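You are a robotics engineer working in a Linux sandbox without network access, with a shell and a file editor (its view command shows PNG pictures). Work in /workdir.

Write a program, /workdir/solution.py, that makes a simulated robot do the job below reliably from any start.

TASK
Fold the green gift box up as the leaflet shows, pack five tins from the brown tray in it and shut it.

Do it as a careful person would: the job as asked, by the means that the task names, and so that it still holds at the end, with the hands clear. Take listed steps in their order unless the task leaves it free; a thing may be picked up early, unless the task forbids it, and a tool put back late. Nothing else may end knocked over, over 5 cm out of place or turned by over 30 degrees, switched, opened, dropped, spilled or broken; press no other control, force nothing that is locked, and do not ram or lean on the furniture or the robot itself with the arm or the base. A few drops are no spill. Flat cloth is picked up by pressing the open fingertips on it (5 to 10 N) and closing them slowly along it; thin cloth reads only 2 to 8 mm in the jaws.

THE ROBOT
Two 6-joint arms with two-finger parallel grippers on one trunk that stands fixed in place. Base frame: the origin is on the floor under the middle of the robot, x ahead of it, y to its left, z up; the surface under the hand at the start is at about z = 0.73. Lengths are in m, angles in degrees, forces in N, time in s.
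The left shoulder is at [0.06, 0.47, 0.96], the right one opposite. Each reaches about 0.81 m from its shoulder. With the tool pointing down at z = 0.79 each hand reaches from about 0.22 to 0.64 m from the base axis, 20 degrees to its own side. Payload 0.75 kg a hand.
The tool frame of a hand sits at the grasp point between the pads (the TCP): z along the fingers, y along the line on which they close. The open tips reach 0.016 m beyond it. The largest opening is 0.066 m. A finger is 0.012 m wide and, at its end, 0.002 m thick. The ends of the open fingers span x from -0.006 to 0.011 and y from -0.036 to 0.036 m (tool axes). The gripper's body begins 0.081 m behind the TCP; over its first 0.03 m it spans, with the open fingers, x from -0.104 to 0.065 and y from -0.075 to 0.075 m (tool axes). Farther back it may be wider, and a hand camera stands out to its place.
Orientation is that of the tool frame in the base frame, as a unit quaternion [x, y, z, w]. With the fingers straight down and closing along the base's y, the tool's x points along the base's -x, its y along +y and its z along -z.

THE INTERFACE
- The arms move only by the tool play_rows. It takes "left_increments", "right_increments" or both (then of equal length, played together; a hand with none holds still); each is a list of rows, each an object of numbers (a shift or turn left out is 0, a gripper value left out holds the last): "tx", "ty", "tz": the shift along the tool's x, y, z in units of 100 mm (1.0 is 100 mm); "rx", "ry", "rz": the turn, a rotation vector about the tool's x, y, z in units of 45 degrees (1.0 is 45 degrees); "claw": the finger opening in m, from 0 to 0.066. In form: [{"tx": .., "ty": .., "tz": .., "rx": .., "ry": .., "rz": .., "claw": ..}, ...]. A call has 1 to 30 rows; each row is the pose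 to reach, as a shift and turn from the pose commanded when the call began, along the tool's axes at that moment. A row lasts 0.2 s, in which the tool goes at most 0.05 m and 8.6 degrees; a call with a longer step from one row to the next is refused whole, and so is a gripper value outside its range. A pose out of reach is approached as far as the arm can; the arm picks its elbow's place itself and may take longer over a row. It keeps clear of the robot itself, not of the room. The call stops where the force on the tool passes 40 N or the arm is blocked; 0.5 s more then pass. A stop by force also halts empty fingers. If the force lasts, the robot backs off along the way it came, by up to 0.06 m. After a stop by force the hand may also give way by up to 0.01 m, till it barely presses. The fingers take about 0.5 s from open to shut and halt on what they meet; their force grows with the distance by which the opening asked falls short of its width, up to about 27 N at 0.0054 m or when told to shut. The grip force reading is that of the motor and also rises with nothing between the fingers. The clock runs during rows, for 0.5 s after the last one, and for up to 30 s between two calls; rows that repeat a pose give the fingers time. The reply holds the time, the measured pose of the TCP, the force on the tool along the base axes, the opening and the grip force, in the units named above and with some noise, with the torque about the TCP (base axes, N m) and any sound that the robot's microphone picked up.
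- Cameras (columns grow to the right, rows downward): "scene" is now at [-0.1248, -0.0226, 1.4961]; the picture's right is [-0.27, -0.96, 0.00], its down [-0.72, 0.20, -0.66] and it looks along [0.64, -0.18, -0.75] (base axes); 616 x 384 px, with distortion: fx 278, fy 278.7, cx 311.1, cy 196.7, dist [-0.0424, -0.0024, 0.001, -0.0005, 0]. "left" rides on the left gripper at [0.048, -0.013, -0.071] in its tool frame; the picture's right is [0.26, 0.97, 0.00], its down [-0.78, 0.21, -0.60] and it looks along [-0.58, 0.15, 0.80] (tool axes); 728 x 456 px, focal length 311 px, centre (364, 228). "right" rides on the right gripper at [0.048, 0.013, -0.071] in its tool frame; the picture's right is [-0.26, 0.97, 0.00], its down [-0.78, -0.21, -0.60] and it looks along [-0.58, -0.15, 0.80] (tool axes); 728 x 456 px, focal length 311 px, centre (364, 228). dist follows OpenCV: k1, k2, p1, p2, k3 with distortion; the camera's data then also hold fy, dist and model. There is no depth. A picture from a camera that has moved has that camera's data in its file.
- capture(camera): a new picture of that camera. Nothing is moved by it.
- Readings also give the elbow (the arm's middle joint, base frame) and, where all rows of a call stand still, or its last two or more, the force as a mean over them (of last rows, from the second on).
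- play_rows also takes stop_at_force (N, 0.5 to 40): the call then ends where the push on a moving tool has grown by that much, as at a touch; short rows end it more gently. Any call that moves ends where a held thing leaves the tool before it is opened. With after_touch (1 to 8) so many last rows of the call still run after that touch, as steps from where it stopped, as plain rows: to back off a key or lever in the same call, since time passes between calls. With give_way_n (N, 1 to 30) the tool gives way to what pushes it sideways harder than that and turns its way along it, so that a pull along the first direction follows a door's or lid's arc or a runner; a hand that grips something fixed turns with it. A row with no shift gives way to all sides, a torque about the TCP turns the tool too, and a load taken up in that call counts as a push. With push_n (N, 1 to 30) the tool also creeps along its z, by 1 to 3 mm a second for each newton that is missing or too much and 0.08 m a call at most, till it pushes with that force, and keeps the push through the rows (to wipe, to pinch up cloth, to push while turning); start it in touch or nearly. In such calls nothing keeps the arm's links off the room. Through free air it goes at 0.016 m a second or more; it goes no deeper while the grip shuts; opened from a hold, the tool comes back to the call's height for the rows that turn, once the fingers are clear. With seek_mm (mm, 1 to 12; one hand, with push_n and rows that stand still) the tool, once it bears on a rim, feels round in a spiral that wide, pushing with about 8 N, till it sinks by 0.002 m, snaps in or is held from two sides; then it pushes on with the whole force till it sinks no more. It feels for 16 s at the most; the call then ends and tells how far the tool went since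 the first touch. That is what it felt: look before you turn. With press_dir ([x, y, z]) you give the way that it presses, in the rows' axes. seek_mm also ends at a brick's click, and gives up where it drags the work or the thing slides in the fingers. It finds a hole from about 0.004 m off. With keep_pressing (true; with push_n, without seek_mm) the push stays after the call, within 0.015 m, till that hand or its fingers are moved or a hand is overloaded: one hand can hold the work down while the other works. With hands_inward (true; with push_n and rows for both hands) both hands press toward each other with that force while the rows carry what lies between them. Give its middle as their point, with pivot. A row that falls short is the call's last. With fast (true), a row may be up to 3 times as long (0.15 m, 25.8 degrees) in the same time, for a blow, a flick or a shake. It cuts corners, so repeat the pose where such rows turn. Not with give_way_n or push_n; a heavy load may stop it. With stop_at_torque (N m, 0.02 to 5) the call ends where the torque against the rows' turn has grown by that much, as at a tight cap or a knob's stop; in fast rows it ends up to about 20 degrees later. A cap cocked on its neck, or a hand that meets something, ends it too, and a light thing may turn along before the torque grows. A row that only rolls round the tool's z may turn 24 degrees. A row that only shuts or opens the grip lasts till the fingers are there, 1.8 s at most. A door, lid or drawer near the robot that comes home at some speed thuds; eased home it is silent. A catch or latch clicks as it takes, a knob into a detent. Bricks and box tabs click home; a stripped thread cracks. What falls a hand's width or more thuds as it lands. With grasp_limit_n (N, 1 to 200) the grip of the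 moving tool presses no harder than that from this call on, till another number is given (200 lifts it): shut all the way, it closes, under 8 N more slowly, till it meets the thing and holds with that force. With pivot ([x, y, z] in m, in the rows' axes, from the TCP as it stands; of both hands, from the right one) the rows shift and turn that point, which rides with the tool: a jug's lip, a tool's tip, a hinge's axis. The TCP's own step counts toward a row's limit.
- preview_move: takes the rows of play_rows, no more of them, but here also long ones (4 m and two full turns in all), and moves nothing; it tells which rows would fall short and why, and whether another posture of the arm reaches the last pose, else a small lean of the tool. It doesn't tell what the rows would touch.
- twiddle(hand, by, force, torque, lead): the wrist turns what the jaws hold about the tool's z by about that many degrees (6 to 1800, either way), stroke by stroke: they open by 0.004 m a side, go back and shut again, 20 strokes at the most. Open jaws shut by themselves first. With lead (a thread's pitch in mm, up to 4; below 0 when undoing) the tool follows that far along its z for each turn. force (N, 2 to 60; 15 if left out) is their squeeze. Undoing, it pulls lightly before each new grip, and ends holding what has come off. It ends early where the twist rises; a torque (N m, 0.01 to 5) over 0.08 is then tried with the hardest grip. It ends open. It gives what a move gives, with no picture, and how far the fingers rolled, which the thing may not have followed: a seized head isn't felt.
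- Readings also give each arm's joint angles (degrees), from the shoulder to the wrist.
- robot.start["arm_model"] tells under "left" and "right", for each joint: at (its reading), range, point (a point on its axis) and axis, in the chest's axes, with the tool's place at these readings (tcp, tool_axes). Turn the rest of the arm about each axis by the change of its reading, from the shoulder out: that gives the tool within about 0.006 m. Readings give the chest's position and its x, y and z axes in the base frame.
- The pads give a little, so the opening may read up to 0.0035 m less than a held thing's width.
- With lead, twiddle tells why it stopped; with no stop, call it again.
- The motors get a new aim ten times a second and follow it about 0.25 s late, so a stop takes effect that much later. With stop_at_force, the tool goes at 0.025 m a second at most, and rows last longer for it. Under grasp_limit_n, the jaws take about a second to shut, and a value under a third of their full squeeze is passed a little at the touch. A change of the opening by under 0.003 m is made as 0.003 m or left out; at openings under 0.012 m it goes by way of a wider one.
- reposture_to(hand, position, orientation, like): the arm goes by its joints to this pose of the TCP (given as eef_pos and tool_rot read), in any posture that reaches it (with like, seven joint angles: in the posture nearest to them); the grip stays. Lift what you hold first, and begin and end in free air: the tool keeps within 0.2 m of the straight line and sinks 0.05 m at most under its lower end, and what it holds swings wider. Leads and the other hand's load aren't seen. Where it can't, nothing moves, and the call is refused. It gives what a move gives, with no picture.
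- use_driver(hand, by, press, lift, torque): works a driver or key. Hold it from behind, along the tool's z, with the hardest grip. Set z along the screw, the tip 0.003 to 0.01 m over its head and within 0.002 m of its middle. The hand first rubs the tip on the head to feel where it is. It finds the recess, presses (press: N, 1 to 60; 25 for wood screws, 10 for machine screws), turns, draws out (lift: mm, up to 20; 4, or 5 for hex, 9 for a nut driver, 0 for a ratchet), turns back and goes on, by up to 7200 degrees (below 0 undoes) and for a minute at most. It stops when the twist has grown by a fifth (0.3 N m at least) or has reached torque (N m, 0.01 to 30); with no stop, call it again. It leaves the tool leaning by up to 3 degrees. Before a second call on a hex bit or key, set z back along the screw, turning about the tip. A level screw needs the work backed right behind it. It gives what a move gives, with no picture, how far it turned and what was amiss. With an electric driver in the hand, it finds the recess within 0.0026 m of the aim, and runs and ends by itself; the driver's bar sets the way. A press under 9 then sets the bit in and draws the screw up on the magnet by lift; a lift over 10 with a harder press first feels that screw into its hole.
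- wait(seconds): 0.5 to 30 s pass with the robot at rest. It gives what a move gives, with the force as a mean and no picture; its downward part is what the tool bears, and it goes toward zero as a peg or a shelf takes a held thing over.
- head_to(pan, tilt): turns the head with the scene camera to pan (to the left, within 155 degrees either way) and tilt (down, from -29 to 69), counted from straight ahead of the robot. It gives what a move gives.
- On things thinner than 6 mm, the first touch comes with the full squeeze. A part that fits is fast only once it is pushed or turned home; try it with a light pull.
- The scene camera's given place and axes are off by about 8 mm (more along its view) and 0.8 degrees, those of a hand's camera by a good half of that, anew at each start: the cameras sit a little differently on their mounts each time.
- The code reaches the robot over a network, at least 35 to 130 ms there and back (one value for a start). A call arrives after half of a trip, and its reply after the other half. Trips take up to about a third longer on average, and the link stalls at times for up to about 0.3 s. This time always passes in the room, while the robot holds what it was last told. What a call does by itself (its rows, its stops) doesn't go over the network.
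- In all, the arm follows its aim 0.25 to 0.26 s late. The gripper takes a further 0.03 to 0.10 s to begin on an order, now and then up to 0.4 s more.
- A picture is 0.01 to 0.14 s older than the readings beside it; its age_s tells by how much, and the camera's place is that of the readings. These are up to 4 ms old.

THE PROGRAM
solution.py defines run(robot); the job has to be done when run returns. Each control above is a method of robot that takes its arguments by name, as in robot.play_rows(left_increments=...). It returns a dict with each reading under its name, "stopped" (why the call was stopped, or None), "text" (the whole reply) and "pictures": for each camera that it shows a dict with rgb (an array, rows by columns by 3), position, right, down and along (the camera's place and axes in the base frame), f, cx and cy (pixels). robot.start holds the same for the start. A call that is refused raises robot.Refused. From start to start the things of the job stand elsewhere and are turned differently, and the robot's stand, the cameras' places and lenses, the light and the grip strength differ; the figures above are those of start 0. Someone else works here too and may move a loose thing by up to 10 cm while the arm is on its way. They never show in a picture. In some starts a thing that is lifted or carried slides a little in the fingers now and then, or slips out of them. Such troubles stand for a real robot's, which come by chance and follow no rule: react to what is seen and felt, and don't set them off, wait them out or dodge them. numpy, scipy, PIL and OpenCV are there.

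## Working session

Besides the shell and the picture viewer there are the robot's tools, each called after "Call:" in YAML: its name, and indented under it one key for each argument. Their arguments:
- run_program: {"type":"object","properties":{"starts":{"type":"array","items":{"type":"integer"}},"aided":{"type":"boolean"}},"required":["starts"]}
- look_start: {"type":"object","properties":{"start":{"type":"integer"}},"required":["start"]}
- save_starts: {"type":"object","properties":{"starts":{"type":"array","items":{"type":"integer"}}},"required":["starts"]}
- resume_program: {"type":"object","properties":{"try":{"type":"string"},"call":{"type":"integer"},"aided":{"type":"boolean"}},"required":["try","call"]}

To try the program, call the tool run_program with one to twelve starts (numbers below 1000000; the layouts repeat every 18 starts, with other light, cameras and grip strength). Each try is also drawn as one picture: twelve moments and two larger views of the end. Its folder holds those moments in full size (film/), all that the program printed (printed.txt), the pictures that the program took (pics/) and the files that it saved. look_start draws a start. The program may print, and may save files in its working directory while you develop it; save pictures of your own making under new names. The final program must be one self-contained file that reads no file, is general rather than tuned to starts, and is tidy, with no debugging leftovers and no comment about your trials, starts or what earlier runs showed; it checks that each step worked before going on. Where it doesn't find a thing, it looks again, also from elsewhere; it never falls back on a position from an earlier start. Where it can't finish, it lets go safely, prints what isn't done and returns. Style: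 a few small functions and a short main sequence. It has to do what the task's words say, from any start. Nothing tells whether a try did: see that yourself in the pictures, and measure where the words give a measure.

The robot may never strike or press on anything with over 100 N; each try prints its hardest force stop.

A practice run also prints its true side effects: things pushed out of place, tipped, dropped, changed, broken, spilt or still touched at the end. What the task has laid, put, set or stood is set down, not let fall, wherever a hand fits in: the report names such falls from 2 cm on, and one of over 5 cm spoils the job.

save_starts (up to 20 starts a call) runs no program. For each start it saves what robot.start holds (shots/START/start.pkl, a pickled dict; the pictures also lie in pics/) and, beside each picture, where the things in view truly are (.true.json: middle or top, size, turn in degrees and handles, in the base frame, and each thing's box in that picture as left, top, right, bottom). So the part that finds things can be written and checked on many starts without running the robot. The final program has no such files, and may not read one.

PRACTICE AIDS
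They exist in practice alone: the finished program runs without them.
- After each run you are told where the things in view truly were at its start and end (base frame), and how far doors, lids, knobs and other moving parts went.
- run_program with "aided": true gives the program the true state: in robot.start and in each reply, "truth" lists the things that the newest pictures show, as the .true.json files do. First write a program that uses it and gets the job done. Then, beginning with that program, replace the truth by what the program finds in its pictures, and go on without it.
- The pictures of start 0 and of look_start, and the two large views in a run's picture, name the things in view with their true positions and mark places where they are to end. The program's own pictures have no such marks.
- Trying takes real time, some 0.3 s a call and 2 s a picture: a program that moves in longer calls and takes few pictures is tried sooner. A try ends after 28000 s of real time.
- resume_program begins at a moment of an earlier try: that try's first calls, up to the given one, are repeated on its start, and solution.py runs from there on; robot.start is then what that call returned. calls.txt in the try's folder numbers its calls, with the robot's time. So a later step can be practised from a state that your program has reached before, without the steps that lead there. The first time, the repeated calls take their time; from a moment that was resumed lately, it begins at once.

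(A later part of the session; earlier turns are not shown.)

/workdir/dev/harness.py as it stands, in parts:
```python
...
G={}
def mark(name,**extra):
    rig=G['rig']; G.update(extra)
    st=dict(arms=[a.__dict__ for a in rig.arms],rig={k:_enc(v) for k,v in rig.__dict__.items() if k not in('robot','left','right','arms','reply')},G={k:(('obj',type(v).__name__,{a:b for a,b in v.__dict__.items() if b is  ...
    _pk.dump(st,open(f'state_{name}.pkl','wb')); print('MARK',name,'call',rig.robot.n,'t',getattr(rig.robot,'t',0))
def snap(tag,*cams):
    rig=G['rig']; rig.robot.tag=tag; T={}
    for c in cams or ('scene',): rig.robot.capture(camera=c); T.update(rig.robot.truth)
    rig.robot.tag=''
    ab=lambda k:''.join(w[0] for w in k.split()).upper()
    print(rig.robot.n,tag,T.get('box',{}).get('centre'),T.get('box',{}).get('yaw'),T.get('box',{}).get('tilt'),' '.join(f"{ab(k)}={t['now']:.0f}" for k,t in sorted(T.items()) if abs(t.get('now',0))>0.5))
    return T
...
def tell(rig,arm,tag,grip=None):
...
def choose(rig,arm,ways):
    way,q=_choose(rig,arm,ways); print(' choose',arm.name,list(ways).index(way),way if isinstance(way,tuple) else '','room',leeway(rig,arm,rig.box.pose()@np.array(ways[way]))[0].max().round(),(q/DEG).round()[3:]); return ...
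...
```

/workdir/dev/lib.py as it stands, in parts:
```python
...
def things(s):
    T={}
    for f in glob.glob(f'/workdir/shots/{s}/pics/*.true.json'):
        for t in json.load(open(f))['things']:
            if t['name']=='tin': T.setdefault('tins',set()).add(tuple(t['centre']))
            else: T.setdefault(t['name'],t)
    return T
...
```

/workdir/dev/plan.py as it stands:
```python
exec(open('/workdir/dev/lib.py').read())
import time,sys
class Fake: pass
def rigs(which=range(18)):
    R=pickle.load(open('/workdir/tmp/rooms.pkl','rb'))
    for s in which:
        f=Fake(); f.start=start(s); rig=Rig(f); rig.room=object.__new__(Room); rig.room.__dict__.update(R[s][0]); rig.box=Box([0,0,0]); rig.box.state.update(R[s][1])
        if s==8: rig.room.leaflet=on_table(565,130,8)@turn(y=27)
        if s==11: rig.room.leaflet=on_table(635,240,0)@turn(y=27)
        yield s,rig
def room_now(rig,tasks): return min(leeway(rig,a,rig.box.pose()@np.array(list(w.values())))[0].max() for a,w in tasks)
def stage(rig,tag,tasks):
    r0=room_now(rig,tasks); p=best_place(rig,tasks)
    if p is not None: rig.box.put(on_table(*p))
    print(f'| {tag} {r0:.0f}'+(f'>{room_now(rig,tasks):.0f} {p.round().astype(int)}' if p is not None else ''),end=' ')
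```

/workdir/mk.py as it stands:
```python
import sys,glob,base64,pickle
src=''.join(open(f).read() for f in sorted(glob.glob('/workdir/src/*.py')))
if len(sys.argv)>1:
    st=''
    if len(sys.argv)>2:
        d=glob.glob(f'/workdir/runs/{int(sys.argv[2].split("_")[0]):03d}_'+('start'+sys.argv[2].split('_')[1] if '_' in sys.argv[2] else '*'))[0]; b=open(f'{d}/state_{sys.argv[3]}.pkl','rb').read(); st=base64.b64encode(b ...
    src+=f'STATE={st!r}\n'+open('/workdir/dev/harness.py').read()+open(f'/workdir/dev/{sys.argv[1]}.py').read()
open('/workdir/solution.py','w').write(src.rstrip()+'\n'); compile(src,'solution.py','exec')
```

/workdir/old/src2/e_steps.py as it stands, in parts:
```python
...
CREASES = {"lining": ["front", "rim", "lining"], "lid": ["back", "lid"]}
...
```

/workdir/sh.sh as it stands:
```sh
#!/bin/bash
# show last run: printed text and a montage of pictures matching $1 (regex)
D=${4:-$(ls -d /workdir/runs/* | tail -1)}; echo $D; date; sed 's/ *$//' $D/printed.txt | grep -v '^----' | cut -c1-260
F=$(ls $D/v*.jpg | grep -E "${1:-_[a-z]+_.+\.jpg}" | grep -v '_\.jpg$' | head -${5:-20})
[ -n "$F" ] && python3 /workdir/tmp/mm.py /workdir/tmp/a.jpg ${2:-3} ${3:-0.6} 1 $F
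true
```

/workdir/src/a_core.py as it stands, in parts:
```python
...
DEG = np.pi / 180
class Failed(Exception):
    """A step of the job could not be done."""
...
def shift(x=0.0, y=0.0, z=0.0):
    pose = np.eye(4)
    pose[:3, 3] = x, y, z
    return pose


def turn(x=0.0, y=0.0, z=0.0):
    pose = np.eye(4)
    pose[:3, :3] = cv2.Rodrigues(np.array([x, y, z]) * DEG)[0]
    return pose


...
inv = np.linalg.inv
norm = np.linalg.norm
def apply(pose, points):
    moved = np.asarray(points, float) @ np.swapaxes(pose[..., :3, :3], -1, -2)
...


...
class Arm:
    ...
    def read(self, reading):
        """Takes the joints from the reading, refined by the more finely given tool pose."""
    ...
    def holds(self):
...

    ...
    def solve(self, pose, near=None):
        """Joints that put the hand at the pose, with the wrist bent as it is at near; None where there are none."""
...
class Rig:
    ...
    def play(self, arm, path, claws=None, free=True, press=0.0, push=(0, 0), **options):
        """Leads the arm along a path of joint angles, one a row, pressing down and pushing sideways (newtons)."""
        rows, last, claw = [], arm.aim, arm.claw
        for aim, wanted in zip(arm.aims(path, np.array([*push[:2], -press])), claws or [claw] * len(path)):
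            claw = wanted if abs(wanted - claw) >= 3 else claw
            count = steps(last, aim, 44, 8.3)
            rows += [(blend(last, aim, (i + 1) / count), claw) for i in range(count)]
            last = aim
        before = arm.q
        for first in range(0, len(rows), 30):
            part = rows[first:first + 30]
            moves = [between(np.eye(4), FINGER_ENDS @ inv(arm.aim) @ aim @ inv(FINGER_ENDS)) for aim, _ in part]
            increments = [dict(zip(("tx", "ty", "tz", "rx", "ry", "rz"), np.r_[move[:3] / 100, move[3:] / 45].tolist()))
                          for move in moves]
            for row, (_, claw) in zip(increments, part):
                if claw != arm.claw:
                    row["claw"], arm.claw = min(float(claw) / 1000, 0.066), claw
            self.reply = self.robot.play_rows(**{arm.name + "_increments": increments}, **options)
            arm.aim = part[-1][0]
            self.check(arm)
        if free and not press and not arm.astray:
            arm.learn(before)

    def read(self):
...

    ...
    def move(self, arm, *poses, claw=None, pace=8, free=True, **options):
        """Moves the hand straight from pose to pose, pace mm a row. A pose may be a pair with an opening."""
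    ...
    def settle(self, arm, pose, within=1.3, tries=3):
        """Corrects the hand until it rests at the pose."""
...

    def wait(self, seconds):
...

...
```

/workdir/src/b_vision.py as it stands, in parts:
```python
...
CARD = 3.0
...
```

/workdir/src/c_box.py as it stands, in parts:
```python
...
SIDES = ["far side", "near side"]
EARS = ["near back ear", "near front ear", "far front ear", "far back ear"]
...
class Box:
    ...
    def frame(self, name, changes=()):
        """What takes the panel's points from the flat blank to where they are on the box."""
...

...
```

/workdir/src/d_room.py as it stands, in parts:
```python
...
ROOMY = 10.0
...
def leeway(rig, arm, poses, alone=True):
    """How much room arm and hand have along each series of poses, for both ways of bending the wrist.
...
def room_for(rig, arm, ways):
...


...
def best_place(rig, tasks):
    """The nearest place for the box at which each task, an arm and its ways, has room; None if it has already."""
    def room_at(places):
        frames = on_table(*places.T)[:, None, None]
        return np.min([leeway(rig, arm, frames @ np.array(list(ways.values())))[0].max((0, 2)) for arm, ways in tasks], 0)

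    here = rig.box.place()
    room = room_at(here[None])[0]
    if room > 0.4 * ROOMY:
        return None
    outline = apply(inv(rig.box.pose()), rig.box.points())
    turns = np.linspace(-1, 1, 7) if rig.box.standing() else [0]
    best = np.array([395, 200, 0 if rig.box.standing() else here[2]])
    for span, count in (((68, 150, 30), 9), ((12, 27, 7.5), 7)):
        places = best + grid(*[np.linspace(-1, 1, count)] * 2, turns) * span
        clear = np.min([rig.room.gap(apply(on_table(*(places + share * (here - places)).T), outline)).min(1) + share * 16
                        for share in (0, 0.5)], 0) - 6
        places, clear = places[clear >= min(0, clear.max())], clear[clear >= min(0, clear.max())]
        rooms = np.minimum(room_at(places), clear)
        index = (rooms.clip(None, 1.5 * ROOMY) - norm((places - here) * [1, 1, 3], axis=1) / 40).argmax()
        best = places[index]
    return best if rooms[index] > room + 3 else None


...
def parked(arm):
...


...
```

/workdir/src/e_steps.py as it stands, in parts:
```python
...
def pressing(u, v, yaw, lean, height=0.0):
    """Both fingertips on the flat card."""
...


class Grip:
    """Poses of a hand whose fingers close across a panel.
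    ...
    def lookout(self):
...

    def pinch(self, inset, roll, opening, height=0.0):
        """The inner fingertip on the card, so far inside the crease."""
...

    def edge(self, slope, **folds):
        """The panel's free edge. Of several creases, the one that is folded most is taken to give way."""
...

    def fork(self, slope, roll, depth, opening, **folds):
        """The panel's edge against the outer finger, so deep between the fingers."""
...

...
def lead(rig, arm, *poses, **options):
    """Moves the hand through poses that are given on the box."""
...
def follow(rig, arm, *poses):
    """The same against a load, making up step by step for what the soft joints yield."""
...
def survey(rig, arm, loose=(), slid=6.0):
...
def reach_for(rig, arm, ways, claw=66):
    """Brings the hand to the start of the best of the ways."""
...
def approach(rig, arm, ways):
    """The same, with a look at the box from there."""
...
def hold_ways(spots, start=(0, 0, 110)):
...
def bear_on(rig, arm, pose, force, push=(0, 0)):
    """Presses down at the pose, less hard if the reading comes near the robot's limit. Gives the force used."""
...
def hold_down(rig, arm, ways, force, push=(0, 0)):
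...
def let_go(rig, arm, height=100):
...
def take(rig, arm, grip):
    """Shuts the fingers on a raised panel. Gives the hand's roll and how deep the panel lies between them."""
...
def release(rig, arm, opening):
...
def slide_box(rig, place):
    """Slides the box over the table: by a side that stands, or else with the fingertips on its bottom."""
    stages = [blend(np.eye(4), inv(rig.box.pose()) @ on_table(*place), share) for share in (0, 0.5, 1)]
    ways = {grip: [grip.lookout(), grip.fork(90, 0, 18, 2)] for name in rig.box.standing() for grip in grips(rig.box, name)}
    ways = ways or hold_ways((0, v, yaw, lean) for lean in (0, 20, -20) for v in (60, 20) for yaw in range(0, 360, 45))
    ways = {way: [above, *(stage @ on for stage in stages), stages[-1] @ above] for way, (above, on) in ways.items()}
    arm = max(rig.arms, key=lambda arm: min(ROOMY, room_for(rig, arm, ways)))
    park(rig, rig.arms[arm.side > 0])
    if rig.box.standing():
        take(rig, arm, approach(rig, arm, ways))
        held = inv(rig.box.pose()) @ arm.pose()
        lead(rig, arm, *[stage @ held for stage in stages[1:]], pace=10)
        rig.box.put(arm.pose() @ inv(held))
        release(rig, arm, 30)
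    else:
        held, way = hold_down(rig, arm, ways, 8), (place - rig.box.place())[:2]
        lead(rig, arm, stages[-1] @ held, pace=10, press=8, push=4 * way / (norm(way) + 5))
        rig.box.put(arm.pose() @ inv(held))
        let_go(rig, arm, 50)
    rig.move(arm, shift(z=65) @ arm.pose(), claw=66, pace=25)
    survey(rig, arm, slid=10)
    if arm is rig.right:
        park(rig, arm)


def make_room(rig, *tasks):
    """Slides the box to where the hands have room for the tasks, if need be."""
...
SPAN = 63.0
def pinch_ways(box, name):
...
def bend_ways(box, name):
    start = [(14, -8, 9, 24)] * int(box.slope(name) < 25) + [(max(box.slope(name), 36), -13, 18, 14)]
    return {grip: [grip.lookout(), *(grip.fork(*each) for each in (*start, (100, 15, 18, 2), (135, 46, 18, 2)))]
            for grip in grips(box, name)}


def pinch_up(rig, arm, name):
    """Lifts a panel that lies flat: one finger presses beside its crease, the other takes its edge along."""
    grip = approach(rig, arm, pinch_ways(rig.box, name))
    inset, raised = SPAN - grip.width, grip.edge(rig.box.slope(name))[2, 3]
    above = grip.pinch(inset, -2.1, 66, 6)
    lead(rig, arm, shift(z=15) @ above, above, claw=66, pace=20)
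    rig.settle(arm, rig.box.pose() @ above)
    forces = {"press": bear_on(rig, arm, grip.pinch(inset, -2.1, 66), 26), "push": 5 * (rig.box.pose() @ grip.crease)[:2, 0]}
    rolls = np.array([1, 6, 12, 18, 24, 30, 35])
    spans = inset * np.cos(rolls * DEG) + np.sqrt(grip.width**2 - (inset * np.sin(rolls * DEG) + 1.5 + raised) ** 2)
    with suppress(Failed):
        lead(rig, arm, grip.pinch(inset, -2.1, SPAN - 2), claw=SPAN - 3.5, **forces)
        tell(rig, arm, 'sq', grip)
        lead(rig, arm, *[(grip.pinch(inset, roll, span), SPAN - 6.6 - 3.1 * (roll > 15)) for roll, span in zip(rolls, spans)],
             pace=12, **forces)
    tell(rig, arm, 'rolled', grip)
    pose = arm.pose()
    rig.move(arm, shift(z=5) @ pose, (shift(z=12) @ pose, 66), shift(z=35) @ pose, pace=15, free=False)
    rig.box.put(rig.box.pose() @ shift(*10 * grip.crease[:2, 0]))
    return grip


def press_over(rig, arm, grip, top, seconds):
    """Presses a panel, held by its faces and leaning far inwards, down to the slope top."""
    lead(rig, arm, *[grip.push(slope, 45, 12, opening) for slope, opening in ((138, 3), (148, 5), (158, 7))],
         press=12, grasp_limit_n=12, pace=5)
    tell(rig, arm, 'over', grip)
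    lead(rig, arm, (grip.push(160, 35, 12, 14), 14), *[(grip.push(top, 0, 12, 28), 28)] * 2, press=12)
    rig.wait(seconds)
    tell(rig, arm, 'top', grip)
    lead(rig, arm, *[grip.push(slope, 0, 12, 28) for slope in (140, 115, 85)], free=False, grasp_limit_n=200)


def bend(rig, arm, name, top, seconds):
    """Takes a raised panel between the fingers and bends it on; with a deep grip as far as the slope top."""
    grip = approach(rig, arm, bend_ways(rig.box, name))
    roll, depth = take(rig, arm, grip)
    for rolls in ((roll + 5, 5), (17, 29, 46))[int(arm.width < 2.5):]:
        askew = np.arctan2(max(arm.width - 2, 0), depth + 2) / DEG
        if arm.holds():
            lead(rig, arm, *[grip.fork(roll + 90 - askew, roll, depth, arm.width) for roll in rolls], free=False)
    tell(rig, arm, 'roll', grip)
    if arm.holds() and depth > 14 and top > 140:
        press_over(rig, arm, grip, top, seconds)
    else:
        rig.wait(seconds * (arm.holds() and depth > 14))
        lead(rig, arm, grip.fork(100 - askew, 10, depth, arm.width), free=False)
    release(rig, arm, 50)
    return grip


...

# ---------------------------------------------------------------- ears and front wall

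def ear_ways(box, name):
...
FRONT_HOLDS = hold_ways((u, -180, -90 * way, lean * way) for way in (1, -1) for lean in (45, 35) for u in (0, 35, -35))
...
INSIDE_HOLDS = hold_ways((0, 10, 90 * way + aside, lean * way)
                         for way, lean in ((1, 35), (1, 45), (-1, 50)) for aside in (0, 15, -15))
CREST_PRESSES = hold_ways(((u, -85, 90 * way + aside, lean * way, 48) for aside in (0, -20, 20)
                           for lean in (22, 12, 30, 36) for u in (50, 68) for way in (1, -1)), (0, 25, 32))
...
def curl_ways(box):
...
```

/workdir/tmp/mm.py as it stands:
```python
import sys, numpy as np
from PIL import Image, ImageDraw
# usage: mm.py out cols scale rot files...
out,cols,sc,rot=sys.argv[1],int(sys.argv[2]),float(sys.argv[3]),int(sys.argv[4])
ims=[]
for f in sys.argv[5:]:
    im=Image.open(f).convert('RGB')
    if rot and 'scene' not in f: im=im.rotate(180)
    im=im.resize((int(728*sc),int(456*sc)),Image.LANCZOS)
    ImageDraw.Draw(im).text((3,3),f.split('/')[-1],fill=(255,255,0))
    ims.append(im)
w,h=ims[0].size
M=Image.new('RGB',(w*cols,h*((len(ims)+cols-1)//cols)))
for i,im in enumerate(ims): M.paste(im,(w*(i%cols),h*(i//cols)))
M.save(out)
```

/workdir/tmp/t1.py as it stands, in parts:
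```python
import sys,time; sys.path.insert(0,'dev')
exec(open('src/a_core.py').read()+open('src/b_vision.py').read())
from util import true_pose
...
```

```bash
cd /workdir && cp -r src old/src4 && python3 - <<'E'
p='src/a_core.py'; s=open(p).read()
s=s.replace("claw = wanted if abs(wanted - claw) >= 3 else claw","claw = claw if abs(wanted - claw) < 3 and 0.1 < wanted < 65.9 else wanted")
open(p,'w').write(s)
p='src/e_steps.py'; s=open(p).read()
a=s.index("def pinch_up"); b=s.index("def press_over")
s=s[:a]+'''def pinch_up(rig, arm, grip):
    """Lifts a panel that lies flat: one finger presses beside its crease, the other takes its edge along.

    A crease yields more easily when bent slowly. Tells whether the edge stayed on the finger.
    """
    inset, raised = SPAN - grip.width, grip.edge(rig.box.slope(grip.name))[2, 3]

    def rolled(roll):
        c, s = inset * np.cos(roll * DEG), inset * np.sin(roll * DEG)
        return grip.pinch(inset, roll, c + np.sqrt(grip.width**2 - (s + CARD / 2 + raised) ** 2))

    above, held = grip.pinch(inset, -2.1, 66, 6), False
    lead(rig, arm, shift(z=15) @ above, above, claw=66, pace=20)
    rig.settle(arm, rig.box.pose() @ above)
    with suppress(Failed):
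        press, push = bear_on(rig, arm, grip.pinch(inset, -2.1, 66), 26), 4 * (rig.box.pose() @ grip.crease)[:2, 0]
        lead(rig, arm, *[grip.pinch(inset, -2.1, SPAN - 2)] * 2, claw=46, grasp_limit_n=16, press=press, push=push)
        tell(rig, arm, 'sq', grip)
        lead(rig, arm, *map(rolled, np.arange(-1.5, 15, 0.6)), press=press, push=push)
        tell(rig, arm, 'half', grip)
        held = arm.width > 52
        lead(rig, arm, *map(rolled, np.arange(16, 36 if held else 17, 1.1)), press=0.7 * press, push=push / 2)
    tell(rig, arm, 'rolled', grip)
    pose, held = arm.pose(), held and arm.width > 52
    rig.move(arm, shift(z=5) @ pose, (shift(z=12) @ pose, 66), shift(z=35) @ pose, pace=15, free=False, grasp_limit_n=200)
    return held


'''+s[b:]
a=s.index("def bend(rig"); b=s.index("# ---------------------------------------------------------------- ears and front wall")
s=s[:a]+'''def bend(rig, arm, grip, top, seconds):
    """Takes a raised panel between the fingers and bends it on; with a deep grip as far as the slope top."""
    roll, depth = take(rig, arm, grip)
    for rolls in ((roll + 5, 5), np.linspace(5, min(top - 91, 46), 4)[1:])[int(arm.width < 2.5):]:
        askew = np.arctan2(max(arm.width - 2, 0), depth + 2) / DEG
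        if arm.holds():
            lead(rig, arm, *[grip.fork(roll + 90 - askew, roll, depth, arm.width) for roll in rolls], free=False)
    tell(rig, arm, 'roll', grip)
    held = arm.holds()
    if held and depth > 14 and top > 140:
        press_over(rig, arm, grip, top, seconds)
    else:
        rig.wait(seconds * (held and depth > 14))
        lead(rig, arm, grip.fork(100 - askew, 10, depth, arm.width), free=False)
    release(rig, arm, 50)
    return held


def raise_panel(rig, name, least, top, seconds):
    """Folds a panel until it stays at the least slope, by holding it bent to the slope top for a while."""
    arm, held = rig.left, False
    for _ in range(10):
        slope, creases = rig.box.slope(name), CREASES.get(name, [name])
        if slope >= least:
            return
        flat = not held and slope < 22
        make_room(rig, (arm, bend_ways(rig.box, name)), *[(arm, pinch_ways(rig.box, name))] * int(flat))
        grip = approach(rig, arm, (pinch_ways if flat else bend_ways)(rig.box, name))
        held = pinch_up(rig, arm, grip) if flat else bend(rig, arm, grip, top, seconds)
        lead(rig, arm, grip.lookout(), claw=66, pace=25)
        reach = (14 * held, 34) if flat else (slope - 8, 116)
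        survey(rig, arm, dict.fromkeys(creases, reach if len(creases) == 1 else (0, 50)))
    raise Failed(f"the {name} does not come up")


'''+s[b:]
open(p,'w').write(s)
E
cat > src/f_lid.py <<'E'

# ---------------------------------------------------------------- back wall and lid

BOTTOM_HOLDS = hold_ways((u, -15, -90 * way + aside, lean * way) for aside in (0, -20, 20) for u in (-35, 0)
                         for way, lean in ((1, 18), (-1, 18), (1, 8), (-1, 8)))
RIM_HOLDS = hold_ways(((u, -84, -90 * way + aside, lean * way, 50) for aside in (0, -15, 15) for lean in (35, 42)
                       for u in (-35, 35, 0) for way in (1, -1)), (0, -10, 90))


def back_ways(box):
    wings = [Grip(box, name, lean * far, yaw, along * far) for name, far in (("far wing", 1), ("near wing", -1))
             for lean in (42, 32) for along in (0, 22) for yaw in (90, -90)]
    return {grip: [grip.lookout(), *(grip.fork(90, 0, 18, 2, back=back) for back in (box.state["back"], 30, 55, 75))]
            for grip in wings}


def raise_back(rig):
    """Lifts the lid by a wing, so that the back wall comes up, while the other hand holds the bottom down."""
    arm = rig.left
    for _ in range(4):
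        if rig.box.slope("lid") > 28:
            return
        make_room(rig, (rig.right, BOTTOM_HOLDS), (arm, back_ways(rig.box)))
        hold_down(rig, rig.right, BOTTOM_HOLDS, 18)
        grip = approach(rig, arm, back_ways(rig.box))
        take(rig, arm, grip)
        if arm.holds():
            follow(rig, arm, *[grip.fork(90, 0, 18, 2, back=back) for back in np.linspace(rig.box.state["back"], 75, 7)[1:]])
            rig.wait(15)
            lead(rig, arm, *[grip.fork(90, 0, 18, 2, back=back) for back in (65, 55, 45)], free=False)
            rig.box.state["back"] = 40
        release(rig, arm, 30)
        rig.move(arm, shift(z=50) @ arm.pose(), claw=66, pace=25)
        let_go(rig, rig.right, 120)
        survey(rig, rig.right, {"back": (0, 60), "lid": (-10, 40)})
    raise Failed("the back wall does not come up")


def behind_lid(box, slope, u, yaw, lean):
    """Shut fingers behind the lid's far end: against its corner while it leans back, later with their tips on it."""
    def outside(along):
        return apply(box.frame("lid", {"back": min(slope, 90), "lid": max(slope - 90, 0)}), (u, 141.5 + along, 0))

    tilt, face = abs(lean) * DEG, (90 - abs(lean) + (11 if lean > 0 else 20)) * DEG
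    touch = outside(174) - 24 * np.array([0, np.cos(face), np.sin(face)]) if slope * DEG < face else outside(150)
    middle = touch + 5 * np.array([0, np.cos(tilt), -np.sin(tilt)]) * np.clip((180 - abs(lean) - slope) / 20, -1, 1)
    return shift(*middle) @ turn(z=yaw) @ turn(y=180 + lean)


def lid_ways(box):
    slope = box.slope("lid")
    return {way: [shift(0, 25, 60) @ behind_lid(box, slope, *way),
                  *(behind_lid(box, each, *way) for each in np.linspace(slope, 180, 7))]
            for way in ((u, 90 * way, lean * way) for lean in (22, 32, 12) for u in (30, -30, 55) for way in (1, -1))}


def shut_lid(rig):
    """Pushes the lid over. The other hand holds the front wall down; its sloping fingers guide the flap in."""
    arm, slope = rig.left, rig.box.slope("lid")
    make_room(rig, (rig.right, RIM_HOLDS), (arm, lid_ways(rig.box)))
    hold_down(rig, rig.right, RIM_HOLDS, 14)
    tell(rig, rig.right, 'rim')
    way = reach_for(rig, arm, lid_ways(rig.box), claw=10)
    lead(rig, arm, shift(y=25) @ behind_lid(rig.box, slope, *way), claw=10, pace=15)
    rig.clicks = 0
    for each in np.linspace(slope, 172, 14):
        lead(rig, arm, behind_lid(rig.box, each, *way), free=False)
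        tell(rig, arm, 'lid')
    let_go(rig, rig.right, 100)
    bear_on(rig, arm, behind_lid(rig.box, 180, *way), 20)
    tell(rig, arm, 'lid')
    rig.wait(10)
    let_go(rig, arm)
    tell(rig, arm, 'lid')


E
git mv 2>/dev/null; mv src/f_setup.py src/h_setup.py
cat > tmp/t3.py <<'E'
exec(open('/workdir/dev/plan.py').read())
out={}
for s,rig in rigs(map(int,sys.argv[1:])):
    t=time.time(); print(s,end=' '); B=rig.box; L,R=rig.arms
    def panel(n,to): stage(rig,n[0]+n.split()[-1][0],[(L,bend_ways(B,n)),(L,pinch_ways(B,n))]); B.state.update(dict.fromkeys(CREASES.get(n,[n]),to))
    for n in sorted(SIDES,key=lambda n:-room_for(rig,L,bend_ways(B,n))): panel(n,82)
    for n in EARS: stage(rig,'e',[(R,FRONT_HOLDS),(L,ear_ways(B,n))]); B.state[n]=80
    panel('lining',18)
    stage(rig,'curl',[(L,INSIDE_HOLDS),(R,curl_ways(B)),(L,CREST_PRESSES)]); B.state.update(front=90,rim=90,lining=90)
    for n in ('far wing','near wing','flap'): panel(n,92)
    stage(rig,'back',[(R,BOTTOM_HOLDS),(L,back_ways(B))])
    def both(a,b):
        w,q=choose(rig,R,a); R.q=R.solve(B.pose()@a[w][1],q); r=leeway(rig,L,B.pose()@np.array(list(b.values())),False)[0].max(); R.q=R.solve(parked(R)); print(f'({r:.0f})',end=' ')
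    L.q=L.solve(parked(L))
    try: both(BOTTOM_HOLDS,back_ways(B))
    except Exception as e: print(e,end='')
    B.state['back']=40
    stage(rig,'lid',[(R,RIM_HOLDS),(L,lid_ways(B))]); both(RIM_HOLDS,lid_ways(B))
    print(round(time.time()-t))
E
python3 - <<'E'
exec(open('/workdir/dev/lib.py').read())
print(pressing(0,0,90,30)[:3]*10); print(pressing(0,0,-90,-30)[:3]*10)
for s in range(18): print(s,len(things(s)['tins']),[k for k in things(s) if 'gift' not in k and k!='tins'],end='; ')
E
(python3 tmp/t3.py 0 1 2 3 4 5 6 7 8 > tmp/o1 2>&1 & python3 tmp/t3.py 9 10 11 12 13 14 15 16 17 > tmp/o2 2>&1; wait); cat tmp/o1 tmp/o2 | sed -E 's/\| e [0-9]+ \|/|/g;s/\| e [0-9]+ \|/|/g; s/ +/ /g'
```

```text
[[ -0.  -10.   -0.    0. ]
 [ -8.7   0.   -5.    0. ]
 [  5.    0.   -8.7  55. ]]
[[-0.  10.   0.   0. ]
 [ 8.7  0.  -5.   0. ]
 [-5.   0.  -8.7 55. ]]
0 5 ['brown tray']; 1 5 ['brown tray']; 2 5 ['brown tray']; 3 5 ['brown tray']; 4 5 ['brown tray']; 5 5 ['brown tray']; 6 5 ['brown tray']; 7 5 ['brown tray']; 8 5 ['brown tray']; 9 5 ['brown tray']; 10 5 ['brown tray']; 11 5 ['brown tray']; 12 5 ['brown tray']; 13 5 ['brown tray']; 14 5 ['brown tray']; 15 5 ['brown tray']; 16 5 ['brown tray']; 17 5 ['brown tray']; 0 | fs 4 | ns -6>12 [383 257 -13] | e 7 | ll 13 | curl -105>10 [349 125 35] | fw 21 | nw -31>14 [387 144 -3] | ff 19 | back -14>11 [344 50 0] (7) | lid 20 (18) 3
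1 | ns 12 | fs 7 | e 4>10 [369 238 -3] | ll 6 | curl -62>8 [315 125 17] | fw 16 | nw -32>15 [450 182 22] | ff 20 | back -76>9 [315 78 12] (10) | lid 21 (21) 4
2 | fs 22 | ns -25>15 [366 266 35] | e -54>10 [424 200 -5] | e -33>12 [315 228 8] | ll 6 | curl -24>12 [408 78 32] | fw 25 | nw -26>15 [446 200 20] | ff 20 | back -88>10 [332 59 -3] (10) | lid 22 (18) 5
3 | ns -2>6 [395 162 -3] | fs 1>15 [349 180 12] | e 1>15 [412 134 2] | e -62>12 [315 228 5] | ll 7 | curl -28>15 [315 50 7] | fw 21 | nw -31>13 [340 78 -10] | ff 18 | back 6 (11) | lid 20 (19) 4
4 | ns 13 | fs 7 | e -19>5 [387 238 5] | e 1>11 [332 238 2] | ll 8 | curl -44>8 [315 154 38] | fw -20>18 [340 154 32] | nw -31>15 [450 182 22] | ff 20 | back -76>9 [315 78 12] (10) | lid 21 (21) 5
5 | fs 21 | ns 14 | e -61>7 [382 266 -10] | ll 13 | curl -108>3 [315 182 30] | fw -1>15 [336 180 30] | nw -31>15 [446 200 20] | ff 20 | back -88>3 [315 98 -38] (22) | lid 11 (17) 4
6 | fs 12 | ns 10 | e -0>15 [446 50 0] | e -2>15 [416 125 0] | e -72>12 [315 228 5] | ll 7 | curl -28>15 [315 50 7] | fw 21 | nw -31>13 [340 78 -10] | ff 18 | back 6 (11) | lid 20 (19) 4
7 | ns 7 | fs -1>15 [339 284 -3] | e -1>6 [340 284 -10] | e 1>7 [382 266 -10] | ll 13 | curl -108>3 [315 180 27] | fw 2>15 [332 172 28] | nw -31>15 [450 182 22] | ff 20 | back -76>4 [315 116 15] (11) | lid 19 (19) 6
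8 | fs 5 | ns 1>15 [366 220 35] | e -23>15 [420 68 10] | e -2>16 [390 116 0] | e -59>12 [315 228 5] | ll 7 | curl -28>15 [315 50 7] | fw 21 | nw -31>13 [340 78 -10] | ff 18 | back 6 (11) | lid 20 (19) 5
9 | fs 17 | ns -25>13 [382 302 -13] | e 2>7 [370 275 -10] | e 3>7 [378 266 -10] | e -11>9 [319 266 0] | ll 13 | curl -73>0 [315 191 27] | fw 2>15 [327 154 18] | nw -31>13 [335 209 -18] | ff 22 | back -57>3 [315 116 5] (17) | lid 18 (15) 4
10 | fs 10 | ns -16>15 [404 210 30] | e -19>11 [424 191 -3] | e -38>12 [315 228 5] | ll 7 | curl -28>15 [319 78 25] | fw 10 | nw -32>15 [463 136 32] | ff 15 | back -54>13 [356 23 -8] (9) | lid 18 (18) 6
11 | ns 11 | fs 10 | e -1>8 [395 238 -10] | e 0>12 [315 228 5] | ll 7 | curl -28>10 [319 136 38] | fw -16>18 [340 134 32] | nw -31>15 [459 154 28] | ff 16 | back -62>8 [323 88 15] (9) | lid 21 (21) 5
12 | fs 5 | ns -4>15 [378 257 30] | e -28>7 [390 257 -8] | e 4>11 [323 246 2] | ll 10 | curl -50>7 [404 107 38] | fw 25 | nw -29>14 [450 134 15] | ff 16 | back -33>8 [315 88 15] (8) | lid 21 (21) 5
13 | ns -8>12 [357 220 -19] | fs 7 | e -2>15 [420 125 -8] | e -77>12 [315 228 5] | ll 7 | curl -28>15 [315 50 7] | fw 21 | nw -31>13 [340 78 -10] | ff 18 | back 6 (11) | lid 20 (19) 4
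14 | fs 16 | ns -11>15 [374 248 32] | e -33>9 [407 191 -3] | e -25>12 [315 228 5] | ll 7 | curl -28>15 [319 78 25] | fw 10 | nw -32>15 [446 191 20] | ff 20 | back -80>15 [319 23 -15] (9) | lid 16 (21) 5
15 | ns 5 | fs -4>15 [339 172 10] | e 1>13 [412 154 2] | e -50>12 [315 228 5] | ll 7 | curl -28>14 [315 88 25] | fw 6 | nw -32>13 [340 106 -10] | ff 20 | back 1>15 [319 23 -15] (9) | lid 16 (21) 4
16 | fs -6>15 [315 220 2] | ns -25>12 [374 256 -13] | e 3>12 [374 209 0] | e -2>12 [315 228 5] | ll 7 | curl -28>14 [315 88 25] | fw 6 | nw -32>13 [340 106 -10] | ff 20 | back 1>12 [315 50 -8] (10) | lid 22 (19) 4
17 | ns 7 | fs 3>15 [424 275 30] | e -74>10 [424 200 -5] | e -33>12 [315 228 5] | ll 7 | curl -28>10 [315 88 2] | fw 17 | nw -28>13 [340 106 -10] | ff 20 | back 1>14 [315 41 -8] (9) | lid 22 (19) 6
```

```bash
cd /workdir && sed -i 's/hold_ways((u, -15, -90/hold_ways((u, -33, -90/' src/f_lid.py && cat > dev/x14.py <<'E'
def experiment(rig):
    G['snaps']=('curl','lid','rim'); G['verbose']=1
    raise_back(rig); mark('back')
    shut_lid(rig)
    snap('end')
E
python3 mk.py x14 46 flap
```

```text
resume 046_start15 704
```

Call:
resume_program:
  try: "046_start15"
  call: 704
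  aided: true

```text
start 15: the program ran to its end; ended at 1098 s after 10 calls; force stops 4, the hardest at 61 N; side effects: tea box is still touched; picture: runs/048_start15/film.png
truly, at the start (base frame, m): green gift box middle [0.392, 0.157, 0.731], turned -4.0 degrees; tin middle [0.371, -0.242, 0.749], turned 58.0 degrees; green gift box inside top [0.392, 0.159, 0.733], turned -4.0 degrees; tin middle [0.374, -0.171, 0.749], turned 83.0 degrees; tin middle [0.435, -0.209, 0.749], turned 33.0 degrees; tin middle [0.311, -0.203, 0.749], turned 108.0 degrees; tin middle [0.432, -0.281, 0.749], turned 8.0 degrees; brown tray middle [0.388, -0.216, 0.737], turned 58.0 degrees; green gift box front wall middle [0.383, 0.041, 0.731], turned to -0.0 degrees (shut 90.0, open 0.0); green gift box wall top middle [0.381, 0.012, 0.731], turned to -0.0 degrees (shut 90.0, open 0.0); green gift box left front ear middle [0.272, 0.048, 0.731], turned to -0.0 degrees (shut 90.0, open 0.0); green gift box inner wall middle [0.379, -0.015, 0.731], turned to 0.0 degrees (shut 90.0, open 0.0); green gift box left side middle [0.28, 0.165, 0.731], turned to 0.0 degrees (shut 90.0, open 0.0); green gift box right front ear middle [0.495, 0.032, 0.731], turned to -0.0 degrees (shut 90.0, open 0.0); green gift box right side middle [0.503, 0.149, 0.731], turned to 0.0 degrees (shut 90.0, open 0.0); green gift box back wall middle [0.4, 0.274, 0.731], turned to -0.0 degrees (shut 90.0, open 0.0)
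truly, at the end (base frame, m): green gift box middle [0.328, 0.083, 0.731], turned -18.0 degrees; tin middle [0.371, -0.242, 0.749], turned 58.0 degrees; green gift box inside top [0.328, 0.084, 0.733], turned -18.0 degrees; tin middle [0.374, -0.171, 0.749], turned 83.0 degrees; tin middle [0.435, -0.209, 0.749], turned 33.0 degrees; tin middle [0.311, -0.203, 0.749], turned 108.0 degrees; tin middle [0.432, -0.281, 0.749], turned 8.0 degrees; green gift box inner wall middle [0.302, 0.002, 0.758], turned to 95.5 degrees (shut 90.0, open 0.0); green gift box front wall middle [0.299, -0.005, 0.757], turned to 89.5 degrees (shut 90.0, open 0.0); green gift box wall top middle [0.3, -0.002, 0.782], turned to 83.6 degrees (shut 90.0, open 0.0); green gift box left side middle [0.245, 0.109, 0.757], turned to 88.8 degrees (shut 90.0, open 0.0); green gift box right front ear middle [0.355, -0.019, 0.757], turned to 89.6 degrees (shut 90.0, open 0.0); green gift box right side middle [0.41, 0.056, 0.757], turned to 88.9 degrees (shut 90.0, open 0.0); green gift box left back ear middle [0.299, 0.188, 0.757], turned to 83.1 degrees (shut 90.0, open 0.0); green gift box right lid wing middle [0.494, 0.272, 0.737], turned to 15.6 degrees (shut 90.0, open 0.0); green gift box lid middle [0.397, 0.3, 0.731], turned to -0.0 degrees (shut 90.0, open 0.0)
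truly, parts that move: green gift box front wall turns from 90 (shut) to 0 (open) degrees: -0 at the start, -0 to 89.5 on the way, 89.5 at the end; green gift box wall top turns from 90 (shut) to 0 (open) degrees: -0 at the start, -0 to 83.7 on the way, 83.6 at the end; green gift box left front ear turns from 90 (shut) to 0 (open) degrees: -0 at the start, -0 to -0 on the way, -0 at the end; green gift box inner wall turns from 90 (shut) to 0 (open) degrees: 0 at the start, 0 to 95.5 on the way, 95.5 at the end; green gift box left side turns from 90 (shut) to 0 (open) degrees: 0 at the start, 0 to 88.9 on the way, 88.8 at the end; green gift box right front ear turns from 90 (shut) to 0 (open) degrees: -0 at the start, -0 to 89.8 on the way, 89.6 at the end; green gift box right side turns from 90 (shut) to 0 (open) degrees: 0 at the start, 0 to 88.9 on the way, 88.9 at the end; green gift box back wall turns from 90 (shut) to 0 (open) degrees: -0 at the start, -0.2 to 0.5 on the way, -0 at the end
                                                                                                                                                                                                                                                                                                                                                                                                                                                                                                                                                                                                                                                                                                                                                                                                                                                                                                                                                                                                                                                                                                                                                                                                                                                                                                                                                                                                                                       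                                                                                                                                                                                                                                                                                                                                                                                                                                                                                                                                                                                                                                                                                                                                                                                                                                                                                                                                                                                                                                                                                                                                                           .
```

```bash
cd /workdir && ./sh.sh 'curl|lid|end|rim' 5 0.4 "" 25
```

```text
/workdir/runs/048_start15
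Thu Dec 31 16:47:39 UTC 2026
 choose right 1 (-35, -33, 90, -18) room 11.0 [  5.  49. -14.]
 707 see [324.5  79.  -17.3] err [-2.5 -2.   0.7] mis [4.5 3. ] flap=89/0 far wing=84/16
      CHEAT [324.3  78.7 -17.2]
  711 bear8  [-40, -37, 4, 5, -4, 0] w 19.8 g 0.0 F [-3 -9 16]
  712 bear15 [-40, -37, 4, 4, -4, -1] w 19.8 g 0.1 F [-2 -8 17]
  713 bear18 [-40, -37, 4, 4, -4, -1] w 19.8 g 0.0 F [ 0 -1 18]
 choose left 1  room 13.0 [-45.  69. -59.]
   !! 714 left hand out of reach, approached as far as the arm can: row 3 (row 3: joint 5 at its end (1 is at the shoulder); short by 0.019 m and 7.0 degrees)
EXC run:1436 > experiment:1488 > raise_back:1309 > approach:979 > reach_for:972 > travel:844 > swing:311 > _traced:1422 > play:256 > check:277 <run_path>.Failed: the left arm fell short
                                                                                                                                                                                                                                                                    
```

```bash
cd /workdir && cat > dev/x12.py <<'E'
def experiment(rig):
    G['snaps']=()
    for n in ('far wing','near wing','flap'):
        raise_panel(rig,n,86,160+8*(n=='flap'),25); mark(n.split()[0])
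    G['snaps']=('curl','lid','rim'); G['verbose']=1
    raise_back(rig); mark('back')
    shut_lid(rig)
    snap('end')
E
python3 mk.py x12 45 front
```

```text
resume 045_start15 424
```

Call:
resume_program:
  try: "045_start15"
  call: 424
  aided: true

```text
start 15: the program ran to its end; ended at 816 s after 69 calls; force stops 0; side effects: tea box right dust is still touched; picture: runs/049_start15/film.png
truly, at the start (base frame, m): green gift box middle [0.392, 0.157, 0.731], turned -4.0 degrees; tin middle [0.371, -0.242, 0.749], turned 58.0 degrees; green gift box inside top [0.392, 0.159, 0.733], turned -4.0 degrees; tin middle [0.374, -0.171, 0.749], turned 83.0 degrees; tin middle [0.435, -0.209, 0.749], turned 33.0 degrees; tin middle [0.311, -0.203, 0.749], turned 108.0 degrees; tin middle [0.432, -0.281, 0.749], turned 8.0 degrees; brown tray middle [0.388, -0.216, 0.737], turned 58.0 degrees; green gift box front wall middle [0.383, 0.041, 0.731], turned to -0.0 degrees (shut 90.0, open 0.0); green gift box wall top middle [0.381, 0.012, 0.731], turned to -0.0 degrees (shut 90.0, open 0.0); green gift box left front ear middle [0.272, 0.048, 0.731], turned to -0.0 degrees (shut 90.0, open 0.0); green gift box inner wall middle [0.379, -0.015, 0.731], turned to 0.0 degrees (shut 90.0, open 0.0); green gift box left side middle [0.28, 0.165, 0.731], turned to 0.0 degrees (shut 90.0, open 0.0); green gift box right front ear middle [0.495, 0.032, 0.731], turned to -0.0 degrees (shut 90.0, open 0.0); green gift box right side middle [0.503, 0.149, 0.731], turned to 0.0 degrees (shut 90.0, open 0.0); green gift box back wall middle [0.4, 0.274, 0.731], turned to -0.0 degrees (shut 90.0, open 0.0)
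truly, at the end (base frame, m): green gift box middle [0.336, 0.069, 0.732], turned 34.0 degrees; tin middle [0.371, -0.242, 0.749], turned 58.0 degrees; green gift box inside top [0.335, 0.07, 0.733], turned 34.0 degrees; tin middle [0.374, -0.171, 0.749], turned 83.0 degrees; tin middle [0.435, -0.209, 0.749], turned 33.0 degrees; tin middle [0.311, -0.203, 0.749], turned 108.0 degrees; tin middle [0.432, -0.281, 0.749], turned 8.0 degrees; green gift box right lid wing middle [0.26, 0.298, 0.745], turned to 136.5 degrees (shut 90.0, open 0.0); green gift box lid middle [0.206, 0.257, 0.731], turned to 0.0 degrees (shut 90.0, open 0.0); green gift box back wall middle [0.27, 0.165, 0.731], turned to -0.0 degrees (shut 90.0, open 0.0); green gift box right back ear middle [0.333, 0.178, 0.757], turned to 83.2 degrees (shut 90.0, open 0.0); green gift box lid flap middle [0.146, 0.345, 0.732], turned to 0.1 degrees (shut 90.0, open 0.0); green gift box left back ear middle [0.235, 0.111, 0.757], turned to 83.2 degrees (shut 90.0, open 0.0); green gift box right side middle [0.407, 0.118, 0.757], turned to 88.9 degrees (shut 90.0, open 0.0); green gift box left side middle [0.264, 0.02, 0.757], turned to 88.9 degrees (shut 90.0, open 0.0); green gift box inner wall middle [0.384, -0.001, 0.758], turned to 95.5 degrees (shut 90.0, open 0.0)
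truly, parts that move: green gift box front wall turns from 90 (shut) to 0 (open) degrees: -0 at the start, -0 to 89.5 on the way, 89.5 at the end; green gift box wall top turns from 90 (shut) to 0 (open) degrees: -0 at the start, -0 to 83.7 on the way, 83.6 at the end; green gift box left front ear turns from 90 (shut) to 0 (open) degrees: -0 at the start, -0 to -0 on the way, -0 at the end; green gift box inner wall turns from 90 (shut) to 0 (open) degrees: 0 at the start, 0 to 95.5 on the way, 95.5 at the end; green gift box left side turns from 90 (shut) to 0 (open) degrees: 0 at the start, 0 to 88.9 on the way, 88.9 at the end; green gift box right front ear turns from 90 (shut) to 0 (open) degrees: -0 at the start, -0 to 89.6 on the way, 89.6 at the end; green gift box right side turns from 90 (shut) to 0 (open) degrees: 0 at the start, 0 to 88.9 on the way, 88.9 at the end; green gift box back wall turns from 90 (shut) to 0 (open) degrees: -0 at the start, -0.2 to -0 on the way, -0 at the end
                                                                                                                                                                                                                                                                                                                                                                                                                                                                                                                                                                                                                                                                                                                                                                                                                                                                                                                                                                                                                                                                                                                                                                                                                                                                                                                                                                                                                                        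                                                                                                                                                                                                                                                                                                                                                                                                                                                                                                                                                                                                                                                                                                                                                                                                                                                                                                                                                                                                                                                                                                                                                          .
```

```bash
cd /workdir && ./sh.sh 'curl|lid|end|rim' 5 0.4 "" 25
```

```text
/workdir/runs/049_start15
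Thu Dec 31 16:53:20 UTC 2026
 choose left 13  room 24.0 [ 4. 59. 19.]
 428 see [336.6  86.8  30. ] err [-3.4 -2.2  1. ] mis [3.7 0.1]
  436 sq     [[-41.4, 0.8], [22.0, 3.1]] w 63.4 g 15.1 F [ 9  5 26]
  437 half   [[-37.9, 18.3], [21.9, 3.7]] w 61.6 g 13.8 F [11  0 23]
  438 rolled [[-16.7, 28.7], [19.5, 3.9]] w 43.8 g 0.1 F [ 4  4 17]
 442 see [333.4  83.6  31. ] err [-3.6 -2.4  0. ] mis [3.4 0.1] far wing=8/8
 choose left 13  room 23.0 [ 4. 59. 16.]
  450 sq     [[-40.5, 0.9], [21.4, 3.2]] w 61.9 g 15.4 F [ 9  2 23]
  451 half   [[-36.1, 17.9], [21.5, 3.5]] w 59.3 g 15.4 F [ 8  3 23]
  452 rolled [[-15.0, 29.0], [21.6, 3.9]] w 44.4 g 0.0 F [ 2  4 19]
 456 see [328.2  76.7  33.8] err [-2.8 -2.3  0.8] mis [1.8 0.2] far wing=11/16
      CHEAT [327.8  77.   33.6]
SLIDE [327.8  77.   33.6] -> [340.   78.5  32.5]
 choose left 2  room 24.0 [-0. 57. 10.]
 461 see [327.7  76.1  33.7] err [-3.3 -2.9  0.7] mis [0.1 0.1]
  462 in     [[-4.7, 31.0], [12.3, 31.3]] w 17.0 g 0.2 F [ 1 -2  3]
 468 see [334.2  74.1  32.1] err [-1.8 -1.9  0.1] mis [0.1 0.1]
 choose left 13  room 21.0 [ 3. 59. 14.]
 471 see [333.3  74.1  32.1] err [-2.7 -1.9  0.1] mis [2.  0.1]
  477 sq     [[-40.1, 0.6], [20.8, 2.9]] w 61.0 g 14.5 F [ 6  4 27]
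  478 half   [[-35.0, 17.1], [19.1, 3.6]] w 55.8 g 14.7 F [ 9  5 22]
  479 rolled [[-18.1, 29.8], [19.5, 4.2]] w 45.5 g 0.1 F [ 4  8 20]
 483 see [329.3  67.3  33.8] err [-3.7 -1.7  0.8] mis [1.1 0.1] far wing=27/28
 choose left 25  room 4.0 [ 4. 76.  8.]
 486 see [329.6  67.1  33.9] err [-3.4 -1.9  0.9] mis [0.1 0.1]
  489 in     [[-37.1, 4.0], [0.4, 12.7]] w 38.5 g 0.1 F [ 0  0 -6]
  492 roll   [[19.6, 19.7], [20.9, 18.4]] w 1.9 g 30.8 F [-3  6 10]
   !! 493 left hand out of reach, approached as far as the arm can: row 1 (row 1: the arm would meet the robot's body; short by 0.006 m and 2.0 degrees)
EXC run:1436 > experiment:1489 > raise_panel:1148 > bend:1130 > press_over:1111 > lead:940 > move:294 > _traced:1422 > play:256 > check:277 <run_path>.Failed: the left arm fell short
                                                                                                                                                                                                                                                                    
```

```bash
cd /workdir && python3 - <<'E'
p='src/e_steps.py'; s=open(p).read()
a=s.index("    above, held = grip.pinch"); b=s.index("    rig.move(arm, shift(z=5) @ pose, (shift(z=12)")
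s=s[:a]+'''    above = grip.pinch(inset, -2.1, 66, 6)
    lead(rig, arm, shift(z=15) @ above, above, claw=66, pace=20)
    rig.settle(arm, rig.box.pose() @ above)
    with suppress(Failed):
        press, push = bear_on(rig, arm, grip.pinch(inset, -2.1, 66), 26), 4 * (rig.box.pose() @ grip.crease)[:2, 0]
        lead(rig, arm, *[grip.pinch(inset, -2.1, SPAN - 2)] * 2, claw=46, grasp_limit_n=15, press=press, push=push)
        for first, last, squeeze in ((-1.5, 6, 15), (6.5, 14, 15), (15, 24, 12), (25, 35, 9)):
            tell(rig, arm, 'sq', grip)
            press += min(0, 30 - norm(arm.force))
            if arm.width > 51:
                lead(rig, arm, *map(rolled, np.linspace(first, last, 12)), grasp_limit_n=squeeze, press=press, push=push)
    tell(rig, arm, 'rolled', grip)
    pose = arm.pose()
    held = arm.width > 51 and abs(pose[2, 1]) > 0.35
'''+s[b:]
s=s.replace('''    return {grip: [grip.lookout(), *(grip.fork(*each) for each in (*start, (100, 15, 18, 2), (135, 46, 18, 2)))]
''','''    end = (135, 46, 18, 2) if name in (*SIDES, "lining") else (168, 47, 12, 2)
    return {grip: [grip.lookout(), *(grip.fork(*each) for each in (*start, (100, 15, 18, 2), end))]
''')
s=s.replace('''        take(rig, arm, approach(rig, arm, ways))
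        held = inv(rig.box.pose()) @ arm.pose()
''','''        grip = approach(rig, arm, ways)
        held = grip.fork(rig.box.slope(grip.name), *take(rig, arm, grip), 0)
''')
open(p,'w').write(s)
p='src/d_room.py'; s=open(p).read()
s=s.replace("rooms.clip(None, 1.5 * ROOMY)","rooms.clip(None, 1.8 * ROOMY)")
open(p,'w').write(s)
E
python3 mk.py x12 45 front
```

```text
resume 045_start15 424
```

Call:
resume_program:
  try: "045_start15"
  call: 424
  aided: true

```text
start 15: the program ran to its end; ended at 1161 s after 256 calls; force stops 0; side effects: none; picture: runs/050_start15/film.png
truly, at the start (base frame, m): green gift box middle [0.392, 0.157, 0.731], turned -4.0 degrees; tin middle [0.371, -0.242, 0.749], turned 58.0 degrees; green gift box inside top [0.392, 0.159, 0.733], turned -4.0 degrees; tin middle [0.374, -0.171, 0.749], turned 83.0 degrees; tin middle [0.435, -0.209, 0.749], turned 33.0 degrees; tin middle [0.311, -0.203, 0.749], turned 108.0 degrees; tin middle [0.432, -0.281, 0.749], turned 8.0 degrees; brown tray middle [0.388, -0.216, 0.737], turned 58.0 degrees; green gift box front wall middle [0.383, 0.041, 0.731], turned to -0.0 degrees (shut 90.0, open 0.0); green gift box wall top middle [0.381, 0.012, 0.731], turned to -0.0 degrees (shut 90.0, open 0.0); green gift box left front ear middle [0.272, 0.048, 0.731], turned to -0.0 degrees (shut 90.0, open 0.0); green gift box inner wall middle [0.379, -0.015, 0.731], turned to 0.0 degrees (shut 90.0, open 0.0); green gift box left side middle [0.28, 0.165, 0.731], turned to 0.0 degrees (shut 90.0, open 0.0); green gift box right front ear middle [0.495, 0.032, 0.731], turned to -0.0 degrees (shut 90.0, open 0.0); green gift box right side middle [0.503, 0.149,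 0.731], turned to 0.0 degrees (shut 90.0, open 0.0); green gift box back wall middle [0.4, 0.274, 0.731], turned to -0.0 degrees (shut 90.0, open 0.0)
truly, at the end (base frame, m): green gift box middle [0.417, 0.047, 0.732], turned -4.0 degrees; tin middle [0.371, -0.242, 0.749], turned 58.0 degrees; green gift box inside top [0.417, 0.049, 0.733], turned -4.0 degrees; tin middle [0.374, -0.171, 0.749], turned 83.0 degrees; tin middle [0.435, -0.209, 0.749], turned 33.0 degrees; tin middle [0.311, -0.203, 0.749], turned 108.0 degrees; tin middle [0.432, -0.281, 0.749], turned 8.0 degrees; green gift box lid flap middle [0.419, 0.083, 0.921], turned to 101.3 degrees (shut 90.0, open 0.0); green gift box wall top middle [0.41, -0.041, 0.782], turned to 83.5 degrees (shut 90.0, open 0.0); green gift box left lid wing middle [0.34, 0.12, 0.848], turned to 90.0 degrees (shut 90.0, open 0.0); green gift box inner wall middle [0.411, -0.037, 0.758], turned to 95.6 degrees (shut 90.0, open 0.0); green gift box lid middle [0.423, 0.133, 0.853], turned to 56.9 degrees (shut 90.0, open 0.0); green gift box front wall middle [0.41, -0.044, 0.757], turned to 89.5 degrees (shut 90.0, open 0.0); green gift box left side middle [0.33, 0.053, 0.757], turned to 89.5 degrees (shut 90.0, open 0.0); green gift box right lid wing middle [0.503, 0.108, 0.848], turned to 89.3 degrees (shut 90.0, open 0.0); green gift box right side middle [0.503, 0.041, 0.757], turned to 89.5 degrees (shut 90.0, open 0.0)
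truly, parts that move: green gift box front wall turns from 90 (shut) to 0 (open) degrees: -0 at the start, -0 to 89.6 on the way, 89.5 at the end; green gift box wall top turns from 90 (shut) to 0 (open) degrees: -0 at the start, -0 to 83.7 on the way, 83.5 at the end; green gift box left front ear turns from 90 (shut) to 0 (open) degrees: -0 at the start, -0 to 89.6 on the way, 89.6 at the end; green gift box inner wall turns from 90 (shut) to 0 (open) degrees: 0 at the start, 0 to 95.6 on the way, 95.6 at the end; green gift box left side turns from 90 (shut) to 0 (open) degrees: 0 at the start, 0 to 89.5 on the way, 89.5 at the end; green gift box right front ear turns from 90 (shut) to 0 (open) degrees: -0 at the start, -0 to 89.6 on the way, 89.6 at the end; green gift box right side turns from 90 (shut) to 0 (open) degrees: 0 at the start, 0 to 89.5 on the way, 89.5 at the end; green gift box back wall turns from 90 (shut) to 0 (open) degrees: -0 at the start, -0.2 to 29.2 on the way, 29.2 at the end
                                                                                                                                                                                                                                                                                                                                                                                                                                                                                                                                                                                                                                                                                                                                                                                                                                                                                                                                                                                                                                                                                                                                                                                                                                                                                                                                                                                                                                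                                                                                                                                                                                                                                                                                                                                                                                                                                                                                                                                                                                                                                                                                                                                                                                                                                                                                                                                                                                                                                                                                                                                                                  .
```

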